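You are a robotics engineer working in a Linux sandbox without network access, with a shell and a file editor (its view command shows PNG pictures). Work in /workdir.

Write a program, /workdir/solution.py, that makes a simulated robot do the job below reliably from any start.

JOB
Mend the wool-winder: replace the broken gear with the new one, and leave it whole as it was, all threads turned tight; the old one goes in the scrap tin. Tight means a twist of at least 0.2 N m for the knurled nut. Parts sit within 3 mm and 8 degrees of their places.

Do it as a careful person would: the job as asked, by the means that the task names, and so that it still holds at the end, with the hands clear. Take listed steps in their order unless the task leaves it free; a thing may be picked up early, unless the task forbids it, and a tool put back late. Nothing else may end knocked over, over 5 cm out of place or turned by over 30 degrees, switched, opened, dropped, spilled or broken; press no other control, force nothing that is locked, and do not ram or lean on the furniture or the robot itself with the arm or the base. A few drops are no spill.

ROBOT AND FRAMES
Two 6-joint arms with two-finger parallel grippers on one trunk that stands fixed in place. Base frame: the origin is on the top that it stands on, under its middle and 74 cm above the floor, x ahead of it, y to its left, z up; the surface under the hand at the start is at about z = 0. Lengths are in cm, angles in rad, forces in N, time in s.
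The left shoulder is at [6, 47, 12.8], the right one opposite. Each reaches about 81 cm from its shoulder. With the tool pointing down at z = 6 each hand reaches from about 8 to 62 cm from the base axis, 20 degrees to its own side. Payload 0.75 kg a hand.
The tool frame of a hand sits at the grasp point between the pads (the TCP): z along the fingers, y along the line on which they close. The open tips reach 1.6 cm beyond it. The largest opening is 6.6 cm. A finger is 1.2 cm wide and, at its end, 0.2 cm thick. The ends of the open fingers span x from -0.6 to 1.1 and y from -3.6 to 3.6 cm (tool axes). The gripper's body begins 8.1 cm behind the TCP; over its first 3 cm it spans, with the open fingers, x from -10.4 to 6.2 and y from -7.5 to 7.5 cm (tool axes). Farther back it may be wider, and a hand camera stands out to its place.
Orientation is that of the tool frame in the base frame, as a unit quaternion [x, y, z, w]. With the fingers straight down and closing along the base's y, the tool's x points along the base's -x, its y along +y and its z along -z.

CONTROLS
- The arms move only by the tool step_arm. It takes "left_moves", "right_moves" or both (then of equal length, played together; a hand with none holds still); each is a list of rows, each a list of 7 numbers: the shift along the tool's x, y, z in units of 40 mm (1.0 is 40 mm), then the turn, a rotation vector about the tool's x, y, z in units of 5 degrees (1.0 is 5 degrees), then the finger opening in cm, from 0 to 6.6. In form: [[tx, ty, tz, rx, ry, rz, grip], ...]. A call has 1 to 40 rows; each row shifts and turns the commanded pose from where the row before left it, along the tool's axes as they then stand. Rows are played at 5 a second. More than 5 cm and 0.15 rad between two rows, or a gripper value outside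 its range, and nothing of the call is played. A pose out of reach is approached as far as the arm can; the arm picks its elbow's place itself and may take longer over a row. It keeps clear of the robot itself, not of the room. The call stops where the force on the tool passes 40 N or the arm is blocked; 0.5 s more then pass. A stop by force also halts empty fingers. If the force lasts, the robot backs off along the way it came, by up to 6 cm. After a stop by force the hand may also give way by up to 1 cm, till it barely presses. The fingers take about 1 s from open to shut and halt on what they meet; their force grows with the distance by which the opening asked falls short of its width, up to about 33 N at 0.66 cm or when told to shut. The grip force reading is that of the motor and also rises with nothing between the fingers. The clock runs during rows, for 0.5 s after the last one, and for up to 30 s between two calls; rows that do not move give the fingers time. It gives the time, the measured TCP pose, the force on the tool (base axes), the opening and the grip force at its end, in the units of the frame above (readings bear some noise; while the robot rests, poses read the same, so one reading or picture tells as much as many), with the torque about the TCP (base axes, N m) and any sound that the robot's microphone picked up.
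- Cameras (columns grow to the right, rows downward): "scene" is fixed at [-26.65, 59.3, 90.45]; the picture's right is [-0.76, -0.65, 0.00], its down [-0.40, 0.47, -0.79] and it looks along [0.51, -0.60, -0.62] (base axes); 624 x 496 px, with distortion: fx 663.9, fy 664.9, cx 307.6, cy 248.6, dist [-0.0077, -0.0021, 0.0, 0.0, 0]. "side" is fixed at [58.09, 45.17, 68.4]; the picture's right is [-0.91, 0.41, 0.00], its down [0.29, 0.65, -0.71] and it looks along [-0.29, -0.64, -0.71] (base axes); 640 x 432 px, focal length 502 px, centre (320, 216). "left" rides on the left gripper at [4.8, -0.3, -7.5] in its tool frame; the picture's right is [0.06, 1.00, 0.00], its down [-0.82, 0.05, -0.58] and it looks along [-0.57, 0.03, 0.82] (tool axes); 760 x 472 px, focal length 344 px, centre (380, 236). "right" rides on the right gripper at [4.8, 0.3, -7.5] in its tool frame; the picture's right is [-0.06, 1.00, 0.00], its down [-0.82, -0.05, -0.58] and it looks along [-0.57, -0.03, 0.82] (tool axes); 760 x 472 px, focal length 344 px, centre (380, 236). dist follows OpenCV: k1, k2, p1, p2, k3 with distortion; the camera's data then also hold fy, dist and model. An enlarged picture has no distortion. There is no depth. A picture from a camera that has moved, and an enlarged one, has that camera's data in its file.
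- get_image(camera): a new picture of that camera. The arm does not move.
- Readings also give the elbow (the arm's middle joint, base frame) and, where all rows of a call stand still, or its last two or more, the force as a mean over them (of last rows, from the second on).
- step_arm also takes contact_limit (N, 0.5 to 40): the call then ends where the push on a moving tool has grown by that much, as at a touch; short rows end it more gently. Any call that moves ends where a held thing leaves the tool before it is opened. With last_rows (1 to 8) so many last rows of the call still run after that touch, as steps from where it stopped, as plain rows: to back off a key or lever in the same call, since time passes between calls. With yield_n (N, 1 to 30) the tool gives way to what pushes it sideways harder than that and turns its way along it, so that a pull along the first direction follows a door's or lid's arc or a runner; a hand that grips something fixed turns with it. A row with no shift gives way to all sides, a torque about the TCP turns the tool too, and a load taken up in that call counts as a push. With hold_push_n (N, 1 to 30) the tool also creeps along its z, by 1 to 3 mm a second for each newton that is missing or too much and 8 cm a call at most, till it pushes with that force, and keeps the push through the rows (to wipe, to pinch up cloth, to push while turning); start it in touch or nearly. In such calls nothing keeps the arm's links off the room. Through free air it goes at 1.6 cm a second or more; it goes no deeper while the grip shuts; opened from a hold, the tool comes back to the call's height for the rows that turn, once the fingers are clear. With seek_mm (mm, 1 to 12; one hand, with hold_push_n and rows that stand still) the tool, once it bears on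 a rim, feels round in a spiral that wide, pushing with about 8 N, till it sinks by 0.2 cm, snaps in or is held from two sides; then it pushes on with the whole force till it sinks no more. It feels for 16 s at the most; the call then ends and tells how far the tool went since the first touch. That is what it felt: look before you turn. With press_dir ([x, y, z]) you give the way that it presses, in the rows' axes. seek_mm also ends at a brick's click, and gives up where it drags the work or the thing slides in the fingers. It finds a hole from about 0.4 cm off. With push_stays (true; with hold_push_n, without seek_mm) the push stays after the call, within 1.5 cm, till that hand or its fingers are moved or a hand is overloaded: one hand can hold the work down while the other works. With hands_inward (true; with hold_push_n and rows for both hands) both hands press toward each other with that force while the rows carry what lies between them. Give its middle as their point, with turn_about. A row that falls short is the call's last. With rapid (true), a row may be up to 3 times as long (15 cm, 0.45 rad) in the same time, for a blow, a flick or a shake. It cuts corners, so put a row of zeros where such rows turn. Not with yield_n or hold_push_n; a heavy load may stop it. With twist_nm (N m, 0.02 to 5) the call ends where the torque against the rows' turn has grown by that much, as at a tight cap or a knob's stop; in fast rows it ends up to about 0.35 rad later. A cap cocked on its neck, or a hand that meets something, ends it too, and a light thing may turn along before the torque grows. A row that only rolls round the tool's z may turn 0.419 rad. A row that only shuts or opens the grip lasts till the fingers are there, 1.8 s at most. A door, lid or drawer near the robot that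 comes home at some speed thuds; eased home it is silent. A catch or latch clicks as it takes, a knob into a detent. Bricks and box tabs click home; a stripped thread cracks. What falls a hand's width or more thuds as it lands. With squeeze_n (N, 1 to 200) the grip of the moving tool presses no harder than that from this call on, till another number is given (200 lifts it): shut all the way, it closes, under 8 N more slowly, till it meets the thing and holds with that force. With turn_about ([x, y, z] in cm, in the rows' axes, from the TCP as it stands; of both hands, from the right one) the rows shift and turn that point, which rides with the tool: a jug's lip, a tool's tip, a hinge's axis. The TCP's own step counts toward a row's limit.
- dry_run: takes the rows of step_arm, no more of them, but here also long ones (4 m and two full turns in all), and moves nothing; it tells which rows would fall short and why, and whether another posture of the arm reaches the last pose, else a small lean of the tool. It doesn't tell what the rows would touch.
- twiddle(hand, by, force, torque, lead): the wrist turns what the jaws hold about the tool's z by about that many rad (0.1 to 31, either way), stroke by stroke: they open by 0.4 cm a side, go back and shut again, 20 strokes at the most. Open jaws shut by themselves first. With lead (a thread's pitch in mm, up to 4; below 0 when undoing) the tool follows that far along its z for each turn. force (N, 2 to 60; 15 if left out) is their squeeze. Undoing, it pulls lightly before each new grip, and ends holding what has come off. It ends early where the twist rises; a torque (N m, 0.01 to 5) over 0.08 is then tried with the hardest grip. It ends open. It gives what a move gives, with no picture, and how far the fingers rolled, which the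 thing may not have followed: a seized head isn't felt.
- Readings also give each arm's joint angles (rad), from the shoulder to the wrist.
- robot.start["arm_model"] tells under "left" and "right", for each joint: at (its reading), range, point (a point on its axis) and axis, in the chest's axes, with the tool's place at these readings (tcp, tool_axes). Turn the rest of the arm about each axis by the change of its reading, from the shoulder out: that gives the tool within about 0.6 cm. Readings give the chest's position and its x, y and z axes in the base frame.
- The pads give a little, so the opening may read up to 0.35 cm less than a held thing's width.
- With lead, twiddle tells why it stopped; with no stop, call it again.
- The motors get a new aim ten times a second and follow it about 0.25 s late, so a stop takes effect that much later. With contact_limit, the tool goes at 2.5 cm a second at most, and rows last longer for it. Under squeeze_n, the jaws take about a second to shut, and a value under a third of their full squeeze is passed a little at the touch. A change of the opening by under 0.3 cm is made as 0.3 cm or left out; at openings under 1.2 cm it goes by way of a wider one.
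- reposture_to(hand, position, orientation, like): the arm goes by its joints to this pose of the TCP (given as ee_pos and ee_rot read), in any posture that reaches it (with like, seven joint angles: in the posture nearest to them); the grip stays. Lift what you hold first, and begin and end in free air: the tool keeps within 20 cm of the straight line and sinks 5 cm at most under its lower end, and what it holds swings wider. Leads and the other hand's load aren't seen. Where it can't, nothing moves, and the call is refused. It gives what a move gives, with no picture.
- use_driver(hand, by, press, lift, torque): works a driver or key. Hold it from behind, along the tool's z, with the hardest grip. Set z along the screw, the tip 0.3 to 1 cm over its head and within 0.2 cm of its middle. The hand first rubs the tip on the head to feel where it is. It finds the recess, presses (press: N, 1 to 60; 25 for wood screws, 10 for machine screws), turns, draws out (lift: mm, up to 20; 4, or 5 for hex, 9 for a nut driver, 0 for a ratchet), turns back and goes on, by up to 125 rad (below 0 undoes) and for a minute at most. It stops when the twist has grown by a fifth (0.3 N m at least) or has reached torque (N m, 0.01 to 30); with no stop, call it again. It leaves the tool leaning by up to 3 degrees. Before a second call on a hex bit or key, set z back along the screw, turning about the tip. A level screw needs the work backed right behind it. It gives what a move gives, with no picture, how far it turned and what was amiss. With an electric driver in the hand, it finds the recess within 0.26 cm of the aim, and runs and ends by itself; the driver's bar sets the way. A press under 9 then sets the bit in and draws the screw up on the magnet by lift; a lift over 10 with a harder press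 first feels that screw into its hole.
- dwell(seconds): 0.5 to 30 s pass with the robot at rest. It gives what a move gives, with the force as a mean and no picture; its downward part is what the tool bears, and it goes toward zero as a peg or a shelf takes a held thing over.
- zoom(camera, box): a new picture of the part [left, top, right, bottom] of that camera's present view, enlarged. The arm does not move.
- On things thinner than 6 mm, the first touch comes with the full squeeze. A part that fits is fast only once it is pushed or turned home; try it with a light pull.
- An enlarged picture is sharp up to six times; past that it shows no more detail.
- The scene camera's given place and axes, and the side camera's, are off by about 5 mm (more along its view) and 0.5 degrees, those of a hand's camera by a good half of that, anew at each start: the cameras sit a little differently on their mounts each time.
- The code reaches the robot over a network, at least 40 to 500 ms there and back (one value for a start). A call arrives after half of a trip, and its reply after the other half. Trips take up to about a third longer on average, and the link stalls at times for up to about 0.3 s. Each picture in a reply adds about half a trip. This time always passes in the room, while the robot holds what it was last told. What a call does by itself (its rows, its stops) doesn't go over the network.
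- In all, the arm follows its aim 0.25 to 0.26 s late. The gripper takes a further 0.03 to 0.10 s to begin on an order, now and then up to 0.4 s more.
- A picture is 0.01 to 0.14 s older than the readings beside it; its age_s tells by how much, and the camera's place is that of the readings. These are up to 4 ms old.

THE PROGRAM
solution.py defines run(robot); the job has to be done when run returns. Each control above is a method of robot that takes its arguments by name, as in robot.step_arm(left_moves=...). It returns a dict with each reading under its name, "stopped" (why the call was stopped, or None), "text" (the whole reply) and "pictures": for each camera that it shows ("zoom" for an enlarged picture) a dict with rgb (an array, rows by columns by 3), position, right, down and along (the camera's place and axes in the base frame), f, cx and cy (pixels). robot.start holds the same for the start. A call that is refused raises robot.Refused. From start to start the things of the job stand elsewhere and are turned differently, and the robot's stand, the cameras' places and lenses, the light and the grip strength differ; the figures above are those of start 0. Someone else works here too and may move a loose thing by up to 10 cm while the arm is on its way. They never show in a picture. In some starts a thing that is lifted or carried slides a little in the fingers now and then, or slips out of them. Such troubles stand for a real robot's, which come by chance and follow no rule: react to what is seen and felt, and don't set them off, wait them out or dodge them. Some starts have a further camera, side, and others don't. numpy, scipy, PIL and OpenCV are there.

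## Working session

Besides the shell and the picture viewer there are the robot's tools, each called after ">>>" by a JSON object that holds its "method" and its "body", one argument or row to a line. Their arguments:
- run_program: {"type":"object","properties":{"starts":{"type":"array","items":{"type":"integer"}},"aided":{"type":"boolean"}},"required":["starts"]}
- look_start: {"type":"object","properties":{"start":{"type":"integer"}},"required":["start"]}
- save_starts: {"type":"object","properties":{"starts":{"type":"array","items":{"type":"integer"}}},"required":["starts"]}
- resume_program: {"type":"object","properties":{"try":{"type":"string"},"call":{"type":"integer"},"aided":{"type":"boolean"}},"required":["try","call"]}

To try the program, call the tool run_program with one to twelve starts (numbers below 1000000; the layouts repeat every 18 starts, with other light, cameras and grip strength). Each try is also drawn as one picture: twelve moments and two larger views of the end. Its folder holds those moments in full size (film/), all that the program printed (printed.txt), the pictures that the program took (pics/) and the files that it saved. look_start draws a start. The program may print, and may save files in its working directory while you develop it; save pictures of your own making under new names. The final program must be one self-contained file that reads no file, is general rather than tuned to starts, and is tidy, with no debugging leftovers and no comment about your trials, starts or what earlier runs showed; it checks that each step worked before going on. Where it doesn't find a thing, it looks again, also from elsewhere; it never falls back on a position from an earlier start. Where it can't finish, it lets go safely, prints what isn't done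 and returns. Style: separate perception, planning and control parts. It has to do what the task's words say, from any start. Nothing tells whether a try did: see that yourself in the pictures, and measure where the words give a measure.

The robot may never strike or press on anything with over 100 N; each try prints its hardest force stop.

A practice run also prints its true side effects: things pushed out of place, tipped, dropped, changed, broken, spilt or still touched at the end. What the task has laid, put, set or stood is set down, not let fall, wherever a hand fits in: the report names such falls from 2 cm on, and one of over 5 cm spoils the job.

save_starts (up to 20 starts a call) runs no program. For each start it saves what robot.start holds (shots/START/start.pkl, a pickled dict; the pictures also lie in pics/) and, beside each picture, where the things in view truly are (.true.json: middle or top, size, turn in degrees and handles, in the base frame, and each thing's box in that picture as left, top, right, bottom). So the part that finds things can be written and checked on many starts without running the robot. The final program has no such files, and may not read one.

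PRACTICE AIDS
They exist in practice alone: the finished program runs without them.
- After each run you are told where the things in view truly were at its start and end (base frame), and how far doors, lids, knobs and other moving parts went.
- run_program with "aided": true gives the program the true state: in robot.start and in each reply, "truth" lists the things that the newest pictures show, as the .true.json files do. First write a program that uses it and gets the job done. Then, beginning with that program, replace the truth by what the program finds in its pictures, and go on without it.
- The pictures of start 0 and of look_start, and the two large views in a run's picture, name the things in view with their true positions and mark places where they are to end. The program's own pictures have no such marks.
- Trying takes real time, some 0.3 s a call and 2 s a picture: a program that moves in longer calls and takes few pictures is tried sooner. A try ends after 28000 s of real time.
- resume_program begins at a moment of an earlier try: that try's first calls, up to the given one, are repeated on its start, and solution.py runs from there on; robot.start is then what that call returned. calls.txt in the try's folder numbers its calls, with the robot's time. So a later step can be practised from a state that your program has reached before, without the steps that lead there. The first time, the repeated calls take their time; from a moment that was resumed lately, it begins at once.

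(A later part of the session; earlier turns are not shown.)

```bash
cd /workdir && cat src/d_fingers.py src/g_chain.py src/h_arm.py
```

```text
class Finger:
    """The outline of one finger in the tool's frame; way is the side of the tool's y that it is on."""

    colour, edges = "black", True

    def __init__(self, gap, way):
        def point(x, y, z):
            return np.array([x, way * (gap / 2 + y), z])

        self.way = way
        self.ridge = point(0.874, 0.242, 1.6), point(1.804, 2.216, -3.0)
        self.end = point(0.874, 0.0, 1.6), point(-0.094, 0.0, 1.6)
        self.heel = point(-0.094, 0.0, 1.6), point(-2.136, 0.567, -4.0)
        self.rest = [point(-3.2, 0.86, -7.0), point(0.0, 9.0, -7.0), point(3.07, 9.0, -5.0), point(3.07, 1.6, -5.0),
                     point(1.804, 2.216, -3.0)]

    def shadow(self):
        """The corners of the patch that the finger hides from the hand's camera."""
        return np.array([self.ridge[0], self.end[0], self.heel[0], *self.rest])

    def outline(self, eye, spacing):
        points, out = [], []
        for (a, b), first, last, count, way in ((self.ridge, 0.05, 0.6, 30, (1, self.way, 0)),
                                                (self.end, 0.2, 0.85, 10, (0, -self.way, 0)),
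                                                (self.heel, 0.04, 0.85, 36, (0, -self.way, 0))):
            line = a + np.outer(np.linspace(first, last, count), b - a)
            normal = unit(np.cross(b - a, line - eye))
            points.append(line)
            out.append(normal * np.sign(normal @ way)[:, None])
        return np.vstack(points), np.vstack(out)

    def hit(self, eye, rays):
        return np.full(len(rays), np.inf)


def find_mount(view, nominal, gap):
    """Where the camera truly sits in the tool's frame, from the outline of the open fingers."""
    fingers, best = [Finger(gap, -1), Finger(gap, 1)], Fit(nominal.inv())
    for reach in (30, 18, 45):
        fit = fit_outline(view, Body(fingers, nominal.inv()), [], (0.3, 0.2, 0.45, 0.004, 0.004, 0.004), nominal.p,
                          reaches=(reach, 16, 10, 6, 3, 2), behind="any")
        best = max(best, fit, key=lambda f: f.share)
        if best.share > 0.85:
            break
    return best.pose.inv(), best.share


def hide_fingers(view, mount, gap):
    mask = np.zeros(view.hidden.shape, np.uint8)
    for way in (-1, 1):
        corners = view.pixels(mount.inv()(Finger(gap, way).shadow()))
        cv2.fillPoly(mask, [np.round(corners).astype(np.int32)], 1)
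    grow = 2 * int(3 + view.f[0] / 200) + 1
    view.hidden = cv2.dilate(mask, np.ones((grow, grow), np.uint8)) > 0


def match_colours(view, body, others, reach, turns=(0.0,), pivot=(0, 0, 0)):
    """Slide a body across the picture, by up to reach pixels, to where its strong colours agree best."""
    k = 4
    small = cv2.resize(view.rgb, None, fx=1 / k, fy=1 / k, interpolation=cv2.INTER_AREA)
    grid = np.stack(np.meshgrid(np.arange(small.shape[1]), np.arange(small.shape[0])), -1) * k + (k - 1) / 2
    rays, free, pad = view.rays(grid.reshape(-1, 2)), view.sees(grid, 0), int(reach / k)
    found = {}
    for name in {s.colour for s in body.solids} & {"green", "orange", "red", "blue", "brass"}:
        match = np.where(view.misfit(small, COLOUR_INDEX[name]) < 5, 1.0, -0.5) * free
        found[name] = cv2.copyMakeBorder(match.astype(np.float32), pad, pad, pad, pad, cv2.BORDER_CONSTANT)
    best = None
    for turn in turns:
        pose = body.pose @ Pose().turned(turn * UP, np.asarray(pivot, float))
        drawn = cast([Body(body.solids, pose)] + others, rays)[1].reshape(free.shape)
        score = sum(cv2.matchTemplate(match, (drawn == COLOUR_INDEX[name]).astype(np.float32), cv2.TM_CCORR)
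                    * (1 if name == "green" else 2) for name, match in found.items())
        row, column = np.unravel_index(score.argmax(), score.shape)
        if best is None or score.max() > best[0]:
            best = score.max(), pose, (np.array([column, row]) - pad) * k
    _, pose, shift = best
    middle = np.array([view.width / 2, view.height / 5])
    return Pose(R=rot(np.cross(view.rays(middle), view.rays(middle + shift)))) @ pose


# ======================================================================================
# Planning: what an arm can reach
# ======================================================================================

DOWN = np.diag([-1.0, 1.0, -1.0])


def tool_at(position, yaw=0.0, lean=(0.0, 0.0, 0.0)):
    """The tool pointing down and then turned by lean; at yaw 0 it closes along the base's y."""
    return Pose(position, rot(lean) @ rot_z(yaw) @ DOWN)


def yaw_and_lean(tool):
    axis = np.cross(-UP, tool.R[:, 2])
    lean = unit(axis) * np.arctan2(np.linalg.norm(axis), -tool.R[2, 2])
    return Pose(R=rot(-lean) @ tool.R @ DOWN).yaw, lean


def difference(to, origin):
    return np.r_[to.p - origin.p, rotvec(to.R @ origin.R.T)]


def displaced(pose, twist):
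    return Pose(pose.p + twist[:3], rot(twist[3:]) @ pose.R)


def finger_blocks(gap):
    """Boxes around the two fingers, in the tool's frame."""
    blocks, g = [], gap / 2
    for x0, x1, y0, y1, z0, z1 in ((-0.6, 1.1, 0, 0.6, 0.6, 1.6), (-1.0, 1.4, 0, 1.2, -0.6, 0.6),
                                   (-1.6, 1.7, 0, 2.0, -2.4, -0.6), (-2.4, 2.4, 0, 2.8, -4.8, -2.4),
                                   (-3.2, 3.1, -1, 3.4, -8.1, -4.8)):
        blocks += [Block(None, (x0, g + y0, z0), (x1, g + y1, z1)), Block(None, (x0, -g - y1, z0), (x1, -g - y0, z1))]
    return blocks


HAND_BLOCKS = [Block(None, (-3.0, -7.5, -11.5), (3.0, 7.5, -8.1)), Block(None, (-10.5, -2.3, -14.0), (-3.0, 2.3, -8.1)),
               Block(None, (3.0, -2.3, -12.0), (6.3, 2.3, -7.0)), Block(None, (-3.2, -4.0, -24.0), (3.2, 4.0, -11.5))]


class Chain:
    """The kinematics of one arm."""

    JOINTS = [0, 1, 3, 4, 5, 6]

    def __init__(self, model, chest):
        self.points = chest(np.array(model["point"])[self.JOINTS])
        self.axes = unit(np.array(model["axis"])[self.JOINTS]) @ chest.R.T
        self.angles = np.array(model["at"])[self.JOINTS]
        self.roll_limit, self.bend_limit = model["range"][6][1], model["range"][5][1]
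        u, _, vt = np.linalg.svd(np.transpose(model["tool_axes"]))
        self.tool = chest @ Pose(model["tcp"], u @ vt)
        self.shoulder, elbow, wrist = self.points[[1, 2, 4]]
        self.upper, self.fore = np.linalg.norm(elbow - self.shoulder), np.linalg.norm(wrist - elbow)
        self.wrist = self.tool.inv()(wrist)

    def forward(self, angles):
        """The tool's pose and its Jacobian."""
        frame, points, axes = Pose(), [], []
        for point, axis, turn in zip(self.points, self.axes, angles - self.angles):
            points.append(frame(point))
            axes.append(frame.R @ axis)
            frame = frame @ Pose().turned(axis * turn, point)
        tool = frame @ self.tool
        return tool, np.r_[np.cross(axes, tool.p - points).T, np.transpose(axes)]

    def bearing(self, point):
        return np.arctan2(*(point - self.shoulder)[1::-1])

    def posture(self, tool):
        """The shoulder's distance from the wrist, the wrist's bend, and its roll (0 with the camera inward)."""
        wrist = tool(self.wrist)
        span = np.linalg.norm(wrist - self.shoulder)
        sag = np.arccos(np.clip((span ** 2 + self.fore ** 2 - self.upper ** 2) / (2 * span * self.fore), -1, 1))
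        slope = np.arcsin((wrist - self.shoulder)[2] / span) - sag
        forearm = tool.R.T @ rot_z(self.bearing(wrist)) @ [np.cos(slope), 0.0, np.sin(slope)]
        return span, np.arccos(forearm[2]), np.arctan2(-forearm[1], -forearm[0])

    def reaches(self, tool, spare=1.0):
        span, bend, roll = self.posture(tool)
        return (20 < span < self.upper + self.fore - spare and 0.4 < bend < self.bend_limit - 0.1
                and abs(roll) < self.roll_limit - 0.1 * spare)

    def between(self, start, end):
        """Poses along a straight line, with the hand turning the way that its wrist allows."""
        (yaw_a, lean_a), (yaw_b, lean_b) = yaw_and_lean(start), yaw_and_lean(end)
        swing = self.bearing(end(self.wrist)) - self.bearing(start(self.wrist))
        swing += self.posture(end)[2] - self.posture(start)[2]
        turn = swing + wrap(yaw_b - yaw_a - swing)
        count = max(1, int(np.ceil(abs(turn) / 0.5)))
        return [tool_at(start.p + t * (end.p - start.p), yaw_a + t * turn, lean_a + t * (lean_b - lean_a))
                for t in np.arange(1, count + 1) / count]


# ======================================================================================
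# Control: one arm
# ======================================================================================

OPEN = 6.6
JOINT_SCATTER = np.array([1.3, 2.2, 2.0, 2.5, 2.0, 2.5]) / 1000
FINE, ROUGH = (0.07, 0.2, 0.012), (0.15, 0.3, 0.02)


def joints_to_move(jacobian, miss, within):
    """The joint turns that best remove a miss. Each joint that breaks free lands a little off, so few are used."""
    scale = 1 / np.array([within[0], within[0], within[1], within[2], within[2], within[2]])
    weighted, wanted = jacobian * scale[:, None], miss * scale
    best, best_cost = np.zeros(6), np.inf
    for pattern in range(1, 64):
        used = np.array([pattern >> j & 1 for j in range(6)], bool)
        turns = np.zeros(6)
        turns[used] = np.linalg.lstsq(weighted[:, used], wanted, rcond=None)[0]
        cost = np.sum((weighted @ turns - wanted) ** 2) + np.sum((weighted * JOINT_SCATTER)[:, used] ** 2)
        if cost < best_cost:
            best, best_cost = turns, cost
    return best


class Link:
    """The robot and its latest readings."""

    def __init__(self, robot):
        self.robot, self.readings = robot, dict(robot.start)

    def call(self, name, **arguments):
        reply = getattr(self.robot, name)(**arguments)
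        self.readings.update(reply)
        return reply


class Arm:
    """Moves one hand to true poses, allowing for joint friction and for the error of its readings."""

    def __init__(self, link, side):
        self.link, self.side = link, side
        start = link.robot.start
        self.chain = Chain(start["arm_model"][side], Pose(start["chest position"], np.transpose(start["chest axes"])))
        self.command, self.grip = self.read(), OPEN
        self.lag = np.array([[-4, -27, -10, -4, -4, -4], [4, 9, 10, 4, 4, 4]]) / 1000
        self.nominal_mount = self.read().inv() @ View(link.robot.start["pictures"][side]).given
        self.mount = self.nominal_mount
        self.error = np.zeros(6)

    def reading(self, name):
        return self.link.readings[f"{self.side}_{name}"]

    @property
    def gap(self):
        return self.reading("finger_gap")

    @property
    def force(self):
        return np.array(self.reading("contact_force"))

    def read(self):
        return Pose(self.reading("ee_pos"), Rotation.from_quat(self.reading("ee_rot")).as_matrix())

    @property
    def pose(self):
        return displaced(self.read(), self.error)

    def as_read(self, pose):
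        return displaced(pose, -self.error)

    @property
    def angles(self):
        return np.array(self.reading("joint angles"))[Chain.JOINTS]

    def jacobian(self):
        return self.chain.forward(self.angles)[1]

    def rows_through(self, commands, step):
        rows, at = [], self.command
        for command in commands:
            turn = rotvec(at.R.T @ command.R)
            count = max(1, int(np.ceil(max(np.linalg.norm(command.p - at.p) / step, np.linalg.norm(turn) / 0.14))))
            for k in range(count):
                shift = (at.R @ rot(turn * k / count)).T @ (command.p - at.p) / count
                rows.append([*map(float, shift / 4), *map(float, np.degrees(turn) / count / 5), float(self.grip)])
            at = command
        return rows

    def play(self, rows, **options):
        for first in range(0, len(rows), 40):
            reply = self.link.call("step_arm", **{self.side + "_moves": rows[first:first + 40]}, **options)
            if reply["stopped"]:
                break
        return reply

    def send(self, commands, step=2.5, rest=0, **options):
        rows = self.rows_through(commands, step) + [[0.0] * 6 + [float(self.grip)]] * rest
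        reply = self.play(rows, **options)
        self.command = self.read() if reply["stopped"] or "out of reach" in reply["text"] else commands[-1]
        return reply

    def travel(self, *poses, **options):
        commands = [self.command]
        for pose in poses:
            commands += self.chain.between(commands[-1], self.as_read(pose))
        return self.send(commands[1:], **options)

    def nudge(self, pose, step=0.8, learn=True, within=FINE, **options):
        """A short straight move, with each joint commanded past its goal by what its friction holds back."""
        start, jacobian = self.read(), self.jacobian()
        needed = joints_to_move(jacobian, difference(self.as_read(pose), start), within)
        ahead = np.linalg.solve(jacobian, difference(self.command, start))
        middle = self.lag.mean(0)
        lead = np.where(needed == 0, middle + 0.6 * (ahead - middle), np.where(needed > 0, self.lag[1], self.lag[0]))
        commands = [displaced(start, jacobian @ (needed + lead))]
        if np.linalg.norm((jacobian @ needed)[:3]) > 0.4:
            commands.insert(0, displaced(start, jacobian @ (middle + 0.8 * (lead - middle))))
        reply = self.send(commands, step, **options)
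        if learn and not reply["stopped"]:
            ahead = np.linalg.solve(self.jacobian(), difference(self.command, self.read()))
            for j in np.flatnonzero(needed):
                way = int(needed[j] > 0)
                change = np.clip(ahead[j] - self.lag[way, j], -0.01, 0.01)
                self.lag[way, j] += 0.35 * change
                self.lag[:, j] += 0.15 * change
        return reply

    def settle(self, pose, within=FINE, tries=7):
        """Nudge until the hand is within these distances (sideways, in height, in angle) of a pose."""
        for attempt in range(tries + 1):
            miss = difference(pose, self.pose)
            size = np.array([np.hypot(*miss[:2]), abs(miss[2]), np.linalg.norm(miss[3:])])
            if np.all(size < np.multiply(within, 1 + 0.06 * attempt)):
                return True
            if attempt == tries or self.nudge(pose, within=within)["stopped"]:
                return False

    def set_grip(self, opening, **options):
        self.grip = opening
        return self.send([self.command], **options)

    def look(self):
        view = View(self.link.call("get_image", camera=self.side)["pictures"][self.side])
        hide_fingers(view, self.mount, self.gap)
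        view.read = view.given @ self.nominal_mount.inv()
        view.camera = displaced(view.read, self.error) @ self.mount
        return view

    def calibrate_mount(self):
        view = View(self.link.call("get_image", camera=self.side)["pictures"][self.side])
        self.mount, share = find_mount(view, self.nominal_mount, self.gap)
        return share

    def correct(self, view, camera):
        """Take note of where a picture shows the hand's camera to be."""
        view.camera = camera
        self.error = difference(camera @ self.mount.inv(), view.read)
```

```bash
cd /workdir && cat cal.py dbg.py build.sh dev/hooks.py dev/ex.py mont.py
```

```text
exec(open('/workdir/dbg.py').read())
from scipy.optimize import least_squares
from scipy.spatial import cKDTree
from types import SimpleNamespace as NS
T0=dict(bz0=1.1,bz1=2.5,bb=.3,bx=14.5,by=5.2,na=-12,nb=8.1,lx=-7.1,ix=-1.1,sx=3.15,gx=12.3,pr=.85,gr=.9,gh=.42,sr=.28,st=6.1,ir=.38,it=4.9,hr=.8,hz=6.7,hb=.2,nr=.45,nt=7.8,nbv=.15,
  b0=-13.5,b1=13.7,bw=1.6,bz=4.2,bh=.45,bgh=.45,nutr=1.28,nutz=6.3,nuth=.3,c0=2.1,c1=1.5,ct=14.7,ch=1.1,tr=2.9,t0=6.7,t1=7.7,kr=1.3,k1=8.7,kb=.2,aw=.7,a1=7.3,ae=-12.4,kx=-11.5,wr=.85,w0=.55,wb=.45,
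  ur=.9,u0=10.2,u1=11.6,ub=.2,fr=.9,f0=9.2,f1=9.5,cr=.75,cz=5.3,rr=.38)
try: T0.update(json.load(open('/workdir/cal.json')))
except FileNotFoundError: pass
def model(t):
    t=NS(**t); R=lambda c,z0,z1,r,x,r1=None,**k: Round(c,z0,z1,r,r1,at=(x,0),**k); S=lambda c,z,r,x: Spot(c,z,r,(x,0))
    m=dict(base=[Block('green',(-t.bx,-t.by,t.bz0),(t.bx,t.by,t.bz1),t.bb),R('post',t.bz1,4.2,t.pr,t.na),R('post',t.bz1,4.2,t.pr,t.nb),R('post',t.bz1,4.2,t.gr,t.gx),S('hole',4.2,t.gh,t.gx),
        R(None,2.7,3.9,3.9,t.lx),R(None,2.7,3.9,2.1,t.sx),R(None,2.7,3.9,2.7,t.ix)]+[R('slate',3.9,t.hz,t.hr,x,bevel=t.hb) for x in(t.lx,t.sx)]+[R('steel',t.hz,t.nt,t.nr,x,bevel=t.nbv) for x in(t.lx,t.sx)],
      studs=[R('steel',4.2,t.st,t.sr,x,bevel=.1) for x in(t.na,t.nb)]+[R('steel',3.9,t.it,t.ir,t.ix,bevel=.12)],
      bridge=[Block('cream',(t.b0,-t.bw,t.bz),(t.b1,t.bw,5.0)),S('hole',5.,t.bh,t.ix),S('hole',5.,t.bgh,t.gx)],
      nutA=[R('brass',5,t.nutz,t.nutr,t.na),S('hole',t.nutz,t.nuth,t.na)],nutB=[R('brass',5,t.nutz,t.nutr,t.nb),S('hole',t.nutz,t.nuth,t.nb)],
      cone=[R('orange',7.7,t.ct,t.c0,t.sx,t.c1),S('hole',t.ct,t.ch,t.sx)],tt=[R('cream',t.t0,t.t1,t.tr,t.sx),R('cream',7.7,10.7,1.05,t.sx,bevel=.3)],
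      crank=[R('red',6.7,t.k1,t.kr,t.lx,bevel=t.kb),Block('red',(t.ae,-t.aw,6.7),(t.lx,t.aw,t.a1),.12),R('wood',t.a1,9.3,t.w0,t.kx,t.wr),R('wood',8.9,10.3,t.wr,t.kx,bevel=t.wb)],
      guide=[R('blue',t.u0,t.u1,t.ur,t.gx,bevel=t.ub),R('blue',t.f0,t.f1,t.fr,t.gx),R('blue',t.f1,t.u0,.6,t.gx,edges=False),R('steel',5.3,t.f0,t.rr,t.gx),R('steel',5.0,t.cz,t.cr,t.gx)])
    return m
ALL='base bridge nutA nutB cone tt crank guide'.split()
def gather():
    out=[]
    for run in ('014_start12','014_start10','014_start4','015_start12','017_start12'):
        V,L=views(run)
        for i,v in enumerate(V):
            if not v.note or 'W' not in v.note: continue
            if run[:3]=='014':
                k=sum(1 for a,b in zip(V[:i],V[1:i+1]) if a.gap>6 and 1<b.gap<4 and b.side=='right'); names=[n for n in ALL if n not in ['cone','tt'][:k]]
                if k==2: continue
            elif run[:3]=='015': names=[n for n in ALL if n not in('cone','tt') and (n!='guide' or i<3)]
            else: names=['base','studs'] if v.n>395 else ['base','bridge']+(['nutA','nutB'] if v.n<195 else ['nutB'] if v.n<290 else [])
            out.append([v,names,v.camera.inv()@Pose(*v.note['W']),run])
    for run in ('004_start0','004_start4'):
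        V,L=views(run); W=truth_pose(shot_truth(int(run[-1])))
        for v in V[::2]:
            b=Body(sum((model(T0)[n] for n in ALL),[]),v.camera.inv()@W); b.pose=match_colours(v,b,[],60,np.radians([-6,-3,0,3,6]))
            f=fit_outline(v,b,[],[2,2,2,.1,.1,.1],W.inv()(v.camera.p),reaches=(20,12,8,5,3,2.5,2))
            if f.share>.6: out.append([v,ALL,f.pose,run])
    return out
def adjust(D,model,T0,rounds=3,sigma=.3,slack=[.3,.3,.3,.02,.02,.02],fixed={}):
  keys=list(T0); t=dict(T0)
  for it in range(rounds):
    H=np.diag([1/fixed.get(k,sigma)**2 for k in keys]); g=H@np.array([T0[k]-t[k] for k in keys]); m=model(t); ms=[model(dict(t,**{k:t[k]+.01})) for k in keys]; E=[]; sh=[]
    for d in D:
        v,names,P=d[:3]; sol=lambda m: sum((m[n] for n in names),[]); S=sol(m)
        f=fit_outline(v,Body(S,P),[],slack,(0,0,0),reaches=(6,4,3),spacing=.15); d[2]=P=f.pose; sh.append(f.share); eye=P.inv().p
        pts,nrm,inn,out=visible_outline(v,Body(S,P),[],.15); px=v.pixels(P(pts)); off,w=find_edges(v,px,nrm,inn,out,4); w=w/(1+(off/1.5)**2)**2
        drawn=[i for i,s in enumerate(S) if s.edges and s.colour]; O=[S[i].outline(eye,.15)[0] for i in drawn]; own=np.concatenate([[i]*len(o) for i,o in zip(drawn,O)])[cKDTree(np.vstack(O)).query(pts)[1]]
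        J=np.zeros((len(pts),len(keys)))
        for c,m2 in enumerate(ms):
            S2=sol(m2)
            for i in drawn:
                if all(np.array_equal(a,b) for a,b in zip(vars(S[i]).values(),vars(S2[i]).values())) or not (own==i).any(): continue
                o2=S2[i].outline(eye,.15)[0]; k=own==i
                if not len(o2): continue
                dd,j=cKDTree(o2).query(pts[k]); J[k,c]=np.sum((v.pixels(P(o2[j]))-px[k])*nrm[k],1)/.01*(dd<.12)
        J=np.where(np.abs(J)>150,0,J)
        Jp=np.array([np.sum((v.pixels((P@Pose(e[:3],rot(e[3:])))(pts))-px)*nrm,1)/1e-4 for e in np.eye(6)*1e-4]).T
        A=np.c_[J,Jp]; Hh=A.T@(A*w[:,None])*.25; gg=A.T@(w*off)*.25; n=len(keys); Hh[n:,n:]+=np.diag(1/np.square(slack))
        X=Hh[:n,n:]@np.linalg.inv(Hh[n:,n:]); H+=Hh[:n,:n]-X@Hh[n:,:n]; g+=gg[:n]-X@gg[n:]; E.append(off[w>.3])
    dt=np.linalg.solve(H,g); sd=np.sqrt(np.diag(np.linalg.inv(H))); t={k:t[k]+x for k,x in zip(keys,dt)}
    print('round',it,'rms px %.2f'%np.concatenate(E).std(),'share %.2f min %.2f'%(np.mean(sh),min(sh)),'step %.3f'%np.abs(dt).max(),flush=True)
  print(' '.join('%s=%.3f(%.0f)'%(k,t[k],s*1000) for k,s in zip(keys,sd))); return t
if __name__=='__main__':
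    D=gather(); print(len(D)); t=adjust(D,model,T0,4,fixed=dict(bx=.002,by=.03)); json.dump(t,open('cal.json','w'))
    m=model(t); mont([overlay(v,[Body(sum((m[n] for n in names),[]),P)],2,spacing=.12) for v,names,P,r in [[d for d in D if 'studs' in d[1]][0],D[2]]],1,'v/a.png')
import glob,pickle,sys,json,time
import numpy as np, cv2
for _f in sorted(glob.glob('/workdir/src/[a-x]_*.py')): exec(compile(open(_f).read(),_f,'exec'))
from mont import mont
np.set_printoptions(precision=2,suppress=True,linewidth=160)
def overlay(view,bodies,scale=2,box=None,spacing=0.15,gamma=1.0):
    im=(255*(view.rgb/255)**gamma).astype('uint8')
    im=cv2.resize(im,None,fx=scale,fy=scale,interpolation=cv2.INTER_CUBIC)
    hid=cv2.resize(view.hidden.astype('uint8'),None,fx=scale,fy=scale,interpolation=cv2.INTER_NEAREST)
    cs,_=cv2.findContours(hid,cv2.RETR_LIST,cv2.CHAIN_APPROX_NONE); cv2.drawContours(im,cs,-1,(255,255,0),1)
    for k,b in enumerate(bodies):
        if not any(s.edges and s.colour for s in b.solids): continue
        P,n,i,o=visible_outline(view,b,[x for x in bodies if x is not b],spacing)
        for u in (view.pixels(b.pose(P))+.5)*scale-.5:
            cv2.circle(im,(int(round(u[0])),int(round(u[1]))),1,[(255,0,255),(0,255,255),(0,0,255),(255,0,0)][k%4],-1)
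    if box: im=im[int(box[1]*scale):int(box[3]*scale),int(box[0]*scale):int(box[2]*scale)]
    return im
def truth_pose(T):
    T={t['name']:t for t in T if 'centre' in t}
    a,b=np.array(T['large gear']['centre']),np.array(T['yarn guide']['centre'])
    c=T['winder base']['centre']
    return flat(c[0],c[1],0,np.arctan2(*(b-a)[1::-1]))
def views(run):
    D=pickle.load(open(glob.glob(f'/workdir/runs/{run}*/log.pkl')[0],'rb')); out=[]
    for d in D['views']:
        v=View(d['pic']); v.n=d['n']; v.side=d['side']; v.gap=d['gap']; v.mount=Pose(*d['mount']); v.camera=Pose(*d['camera']); v.read=Pose(*d['read']); v.note=d.get('note')
        hide_fingers(v,v.mount,v.gap); out.append(v)
    return out,D['log']
def shot_truth(s):
    T=[]
    for c in ('scene','side','left','right'):
        try: T+=json.load(open(f'/workdir/shots/{s}/pics/000_{c}.true.json'))['things']
        except FileNotFoundError: pass
    return T
def shot_layout(s):
    T=shot_truth(s); D={t['name']:t for t in T if 'centre' in t}
    tin=[t for t in T if t['name']=='scrap tin'][0]; tin=flat(*tin.get('centre',tin.get('top'))[:2],0,np.radians(tin['yaw']))
    b=D.get('winder board'); B=flat(*b['centre'][:2],0,np.radians(b['yaw'])) if b else tin@flat(22.5,-.5,0)
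    return truth_pose(T),B,tin,D
#!/bin/bash
cd /workdir
if [ -n "$1" ]; then cat src/[a-x]_*.py dev/hooks.py "$1" > solution.py; else cat src/[a-z]_*.py > solution.py; fi
python3 -m py_compile solution.py
import pickle as _pk, time as _t, copy as _cp
np.set_printoptions(precision=2,suppress=True,linewidth=200)
LOG=[]; CALLS=[0]; VERBOSE=[0]
_call=Link.call
def _logged(self,name,**kw):
    CALLS[0]+=1
    t0=_t.time(); r=_call(self,name,**kw)
    LOG.append(dict(n=CALLS[0],real=_t.time()-t0,t0=t0,name=name,kw=kw,r={k:v for k,v in r.items() if k!='pictures'}))
    extra=[l for l in r['text'].split('\n') if not any(l.startswith(k) for k in ('time:','left_','right_','chest ','left joints','right joints','taken','stops so far')) and l!=r['stopped']]
    if name not in('get_image','zoom') and (extra or r['stopped']): print('   #%d'%CALLS[0],name,{k:v for k,v in kw.items() if 'moves' not in k},'|',r['stopped'],'|',' / '.join(extra))
    return r
Link.call=_logged
VIEWS=[]; MOVES=[]
_send=Arm.send
def _send2(self,*a,**k):
    r=_send(self,*a,**k); R=self.read()
    MOVES.append(dict(n=CALLS[0],side=self.side,cmd=(self.command.p,self.command.R),read=(R.p,R.R),q=self.angles,J=self.jacobian(),F=self.force,T=self.reading('ft_torque'),opt=k,gap=self.gap)); return r
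Arm.send=_send2
_look=Arm.look
def _look2(self,*a,**k):
    v=_look(self,*a,**k); VIEWS.append((CALLS[0],self.side,v,self.gap,self.mount)); return v
Arm.look=_look2
def dump(name='log.pkl'):
    out=[]
    for n,side,v,gap,mount in VIEWS:
        out.append(dict(n=n,side=side,gap=gap,mount=(mount.p,mount.R),camera=(v.camera.p,v.camera.R),read=(v.read.p,v.read.R),note=getattr(v,'note',None),
           pic=dict(rgb=v.rgb.astype('uint8'),f=v.f[0],cx=v.centre[0]+.5,cy=v.centre[1]+.5,position=v.given.p,right=v.given.R[:,0],down=v.given.R[:,1],along=v.given.R[:,2])))
    _pk.dump(dict(log=LOG,views=out,moves=MOVES),open(name,'wb'))
def truth(link,name=None):
    T=[t for t in link.readings['truth'] if 'centre' in t]
    return T if name is None else [t for t in T if t['name']==name]
def show(link,*names):
    link.call('get_image',camera='scene')
    print('   TRUE','; '.join(f"{t['name']} {t['centre']} y{t.get('yaw')} t{t.get('tilt')}" for t in truth(link) if any(n in t['name'] for n in names)))
def truth_pose(T):
    T={t['name']:t for t in T if 'centre' in t}
    a,b=np.array(T['large gear']['centre']),np.array(T['yarn guide']['centre'])
    c=T['winder base']['centre']
    return flat(c[0],c[1],0,np.arctan2(*(b-a)[1::-1]))
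def st(a,tag=''):
    P=a.pose; print('   #%d'%CALLS[0],tag,a.side[0],'p',P.p,'lean',np.degrees(rotvec(P.R@(rot_z(np.arctan2(-P.R[0,1],P.R[1,1]))@DOWN).T))[:2],'cmd-read',a.command.p-a.read().p,'F',a.force,'T',a.reading('ft_torque'),'gap',a.gap,a.reading('grasp_force'))
class _P(_pk.Pickler):
    def persistent_id(self,o):
        if isinstance(o,type) and globals().get(o.__name__) is o and o.__module__==Pose.__module__: return o.__name__
        if isinstance(o,Link): return '@link'
        if isinstance(o,View): return '@none'
        for k,v in _SHARED.items():
            if o is v: return '#'+k
_SHARED={}
def save(state,tag=''):
    _P(open('state_%d.pkl'%CALLS[0],'wb')).dump(state); print('== checkpoint',CALLS[0],tag)
def load(link,run,n):
    class U(_pk.Unpickler):
        def persistent_load(self,k): return link if k=='@link' else None if k=='@none' else _SHARED[k[1:]] if k[0]=='#' else globals()[k]
    CALLS[0]=n
    return U(open('/workdir/runs/%s/state_%d.pkl'%(run,n),'rb')).load()
def fix(a,W,solids,first=False,others=[]):
    v=a.look(); b=Body(solids,v.camera.inv()@W)
    if first: b.pose=match_colours(v,b,[],60,np.radians([-6,-3,0,3,6]))
    f=fit_outline(v,b,[Body(o.solids,v.camera.inv()@o.pose) for o in others],[2,2,2,.1,.1,.1] if first else [.3,.3,.3,.01,.01,.01],W.inv()(a.pose.p),reaches=(20,12,8,5,3,2.5,2) if first else (12,7,4,2.5,2))
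    a.correct(v,W@f.pose.inv()); print('   fix %.2f'%f.share,f.count,a.error[:3],np.degrees(a.error[3:])) if VERBOSE[0] or f.share<.6 or first else 0
    v.note=dict(W=(W.p,W.R),truth=truth(a.link),share=f.share)
def goto(a,P,within=FINE):
    n=CALLS[0]; ok=a.settle(P,within)
    if VERBOSE[0] or not ok: print('   settle',ok,CALLS[0]-n,difference(P,a.pose)[:3])
def grasp_pose(point,yaw,lean=(0,0,0),off=.3):
    return tool_at(point,yaw,lean)@Pose([-off,0,0])
def reach(a,W,solids,P,rise):
    a.travel(P.shifted([0,0,rise+3]),step=4); a.travel(P.shifted([0,0,rise+1])); fix(a,W,solids); goto(a,P.shifted([0,0,rise]),ROUGH); fix(a,W,solids); goto(a,P); fix(a,W,solids); goto(a,P)
def over(a,xy,z,R=None):
    P=a.pose; z=max(z,0); a.travel(Pose([*P.p[:2],z],P.R),Pose([*xy[:2],z],P.R if R is None else R),step=4)
def park(a,xy,z,high,R=None):
    over(a,xy,high,R); R=a.pose.R if R is None else R; a.travel(Pose([*xy[:2],z+1.2],R)); a.nudge(Pose([*xy[:2],z+.4],R)); a.look()
    a.nudge(Pose([*xy[:2],z-.1],R),learn=False); st(a,'parked'); a.set_grip(min(OPEN,a.gap+1.2)); a.look(); a.nudge(Pose([*xy[:2],z+3],R)); a.grip=OPEN; a.travel(Pose([*xy[:2],high],R)); a.look()
def tip_pose(tip,yaw,heading,tilt):
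    T=tool_at([0,0,0],yaw,np.radians(tilt)*np.cross(-UP,rot_z(heading)[:,0]))
    return T.shifted(tip-T([0.39,0,1.6]))
def hold(b,W,S,T,depth=1.2):
    up=lambda h: T.shifted([0,0,h])
    b.grip=0; over(b,T.p,18,T.R); b.travel(up(3)); fix(b,W,S); goto(b,up(1),ROUGH); fix(b,W,S); goto(b,up(.3))
    b.nudge(up(-.1),learn=False); st(b,'touch'); b.send([b.command.shifted([0,0,-depth])],step=.3,rest=2); st(b,'hold')
HOLDER=[Round('wood',.9,3.3,1.3),Spot('hole',3.3,.4)]
def find(a,solids,pose,slack=(1,1,.02,.002,.002,.002),reaches=(20,12,7,4,2.5,2)):
    v=a.look(); f=fit_outline(v,Body(solids,v.camera.inv()@pose),[],slack,(0,0,0),reaches,spacing=.12); P=v.camera@f.pose
    print('   found',P.p,'%.2f'%f.share,f.count); return P
def slow_pull(a,b,d=.15):
    P=a.pose; a.nudge(P.shifted([0,0,.25]),learn=False); c=a.command; out=[]
    for k in range(1,22):
        r=a.send([c.shifted([0,0,d*k])],rest=2); out.append('%s z%.2f F%s h%.0f'%('POP' if 'pop' in r['text'] else '',a.pose.p[2]-P.p[2],a.force.round(),b.force[2]))
        if a.pose.p[2]>P.p[2]+1.2 or 'pop' in r['text']: break
    print('   pull',' |'.join(out))
def zoomat(a,p,half=60):
    v=a.look(); c=v.pixels(v.camera.inv()(p)); box=[int(np.clip(c[0]-half*1.6,0,760-half*3.2)),int(np.clip(c[1]-half,0,472-2*half))]; box+=[int(box[0]+half*3.2),box[1]+2*half]
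    r=a.link.call('zoom',camera=a.side,box=box)
def sidezoom(link,p,half=45,cam='scene'):
    v=View(link.call('get_image',camera=cam)['pictures'][cam])
    c=np.clip(v.pixels(v.given.inv()(p)),(half*1.3,half),(v.width-half*1.3,v.height-half)); box=[int(c[0]-half*1.3),int(c[1]-half),int(c[0]+half*1.3),int(c[1]+half)]
    link.call('zoom',camera=cam,box=box)
def rest(a):
    s=1 if a.side=='left' else -1
    over(a,(30,36*s),20,tool_at([0,0,0],-1.2*s).R)
def setup(robot):
    link=Link(robot); L,R=Arm(link,'left'),Arm(link,'right'); W=truth_pose(truth(link)); S=BASE+BRIDGE+GEARS+NUTS+CONE+TURNTABLE+CRANK+GUIDE
    for a in (L,R): a.calibrate_mount(); rest(a)
    for a,u in ((L,-9),(R,6)):
        T=tool_at(W([u,0,20]),W.yaw+np.pi/2); T=T if a.chain.reaches(T) else tool_at(W([u,0,20]),W.yaw+np.pi/2,.4*np.cross(-UP,rot_z(a.chain.bearing(T.p))[:,0]))
        a.travel(T,step=4); fix(a,W,S,True); rest(a)
    return link,L,R,W
SPIG=on_axis(SMALL_X,[Round("cream",7.7,10.7,1.05,edges=False)])
def hand(T,gap): return Body(finger_blocks(gap)+HAND_BLOCKS,T)
def plan_hold(a,b,W,P,gap,solids,spots):
    best=None; A=hand(P,gap); things=Body(solids,W); sign=1 if b.side=='left' else -1
    for spot in spots:
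      for head in np.radians([-40,-20,0,20,40]):
        for tilt in (20,30,40):
          for dy in np.radians(np.arange(0,360,45)):
            h=W.yaw+(0 if sign>0 else np.pi)+head; T=tip_pose(W(spot),h+dy,h,tilt)
            if not b.chain.reaches(T) or not b.chain.reaches(T.shifted([0,0,6])): continue
            k=hand(T,0).skin(); c=A.distance(k).min(); k=k[k[:,2]>spot[2]+1.5] if 1 else k; c2=things.distance(k).min()
            score=min(c,2.5)+min(c2,1.2)*2-tilt/40
            if best is None or score>best[0]: best=(score,T,c,c2,spot,np.degrees(head),tilt,np.degrees(dy))
    print('   hold plan',best[2:]); return best[1]
HUBS=[Round(None,3.9,7.8,.8,at=(x,0)) for x in (LARGE_X,SMALL_X)]
def spin(a,angle,rise=0,per=.41,**o):
    n=int(np.ceil(abs(angle)/per)); rows=[[0,0,0,0,0,float(-np.degrees(angle/n)/5),float(a.grip)]]*n
    if rise: rows.insert(n//2,[0,0,-rise/4,0,0,0,float(a.grip)])
    r=a.play(rows,**o)
    a.command=a.read() if r['stopped'] else a.command@Pose([0,0,-rise],rot_z(-angle)); return r
def roll(a): return a.chain.posture(a.command)[2]
def tr(link,name,near=None):
    T=truth(link,name); t=T[0] if near is None else min(T,key=lambda t:np.linalg.norm(np.array(t['centre'])-near))
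    return np.array(t['centre']),t['yaw'],t['tilt']
def lift_to(a,P,dz): a.nudge(P.shifted([0,0,dz]),learn=False)
def servo(a,link,name,goal,yaw=None,n=3):
    for k in range(n):
        a.look(); VIEWS[-1][2].note=dict(truth=truth(link),held=name); c,y,t=tr(link,name,a.pose.p); d=goal-c; dy=0 if yaw is None else wrap(yaw-np.radians(y))
        print('   servo',name,d,'%.0f'%np.degrees(dy),t)
        if np.hypot(*d[:2])<.09 and abs(d[2])<.25 and abs(dy)<.02: break
        P=tool_at(a.pose.p,yaw_and_lean(a.pose)[0]); goto(a,P.turned(dy*UP,c).shifted(d))
def down(a,link,name,dz,steps=2):
    P=a.pose
    for k in range(1,steps+1):
        a.nudge(P.shifted([0,0,-dz*k/steps]),learn=False,step=.3); a.look(); VIEWS[-1][2].note=dict(truth=truth(link),held=name); print('   down',name,tr(link,name,a.pose.p),'z %.2f'%(a.pose.p[2]-P.p[2]),a.force)
def release(a,up=3):
    a.set_grip(min(OPEN,a.gap+1)); a.nudge(a.pose.shifted([0,0,up]),learn=False)
def pick_true(a,link,name,near,z,yaw,gap,off=.25,squeeze=200):
    link.call('get_image',camera='scene'); a.grip=gap; P=grasp_pose([*near[:2],z],yaw,off=off); over(a,P.p,13,P.R); a.travel(P.shifted([0,0,3.5])); a.look(); goto(a,P.shifted([0,0,1.8]),ROUGH); a.look(); goto(a,P); a.look()
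    a.set_grip(0,squeeze_n=squeeze); st(a,'shut '+name); a.look(); lift_to(a,P,2.5); a.look(); print('   lifted',tr(link,name,a.pose.p)); return P
import sys
from PIL import Image
def mont(ims,cols,out,scale=1):
    ims=[Image.open(i) if isinstance(i,str) else (i if isinstance(i,Image.Image) else Image.fromarray(i)) for i in ims]
    ims=[i.resize((int(i.width*scale),int(i.height*scale)),Image.LANCZOS) if scale!=1 else i for i in ims]
    w=max(i.width for i in ims);h=max(i.height for i in ims)
    M=Image.new('RGB',(w*cols,h*((len(ims)+cols-1)//cols)))
    for k,i in enumerate(ims): M.paste(i,((k%cols)*w,(k//cols)*h))
    M.save(out)
if __name__=='__main__': mont(sys.argv[4:],int(sys.argv[2]),sys.argv[1],float(sys.argv[3]))
```

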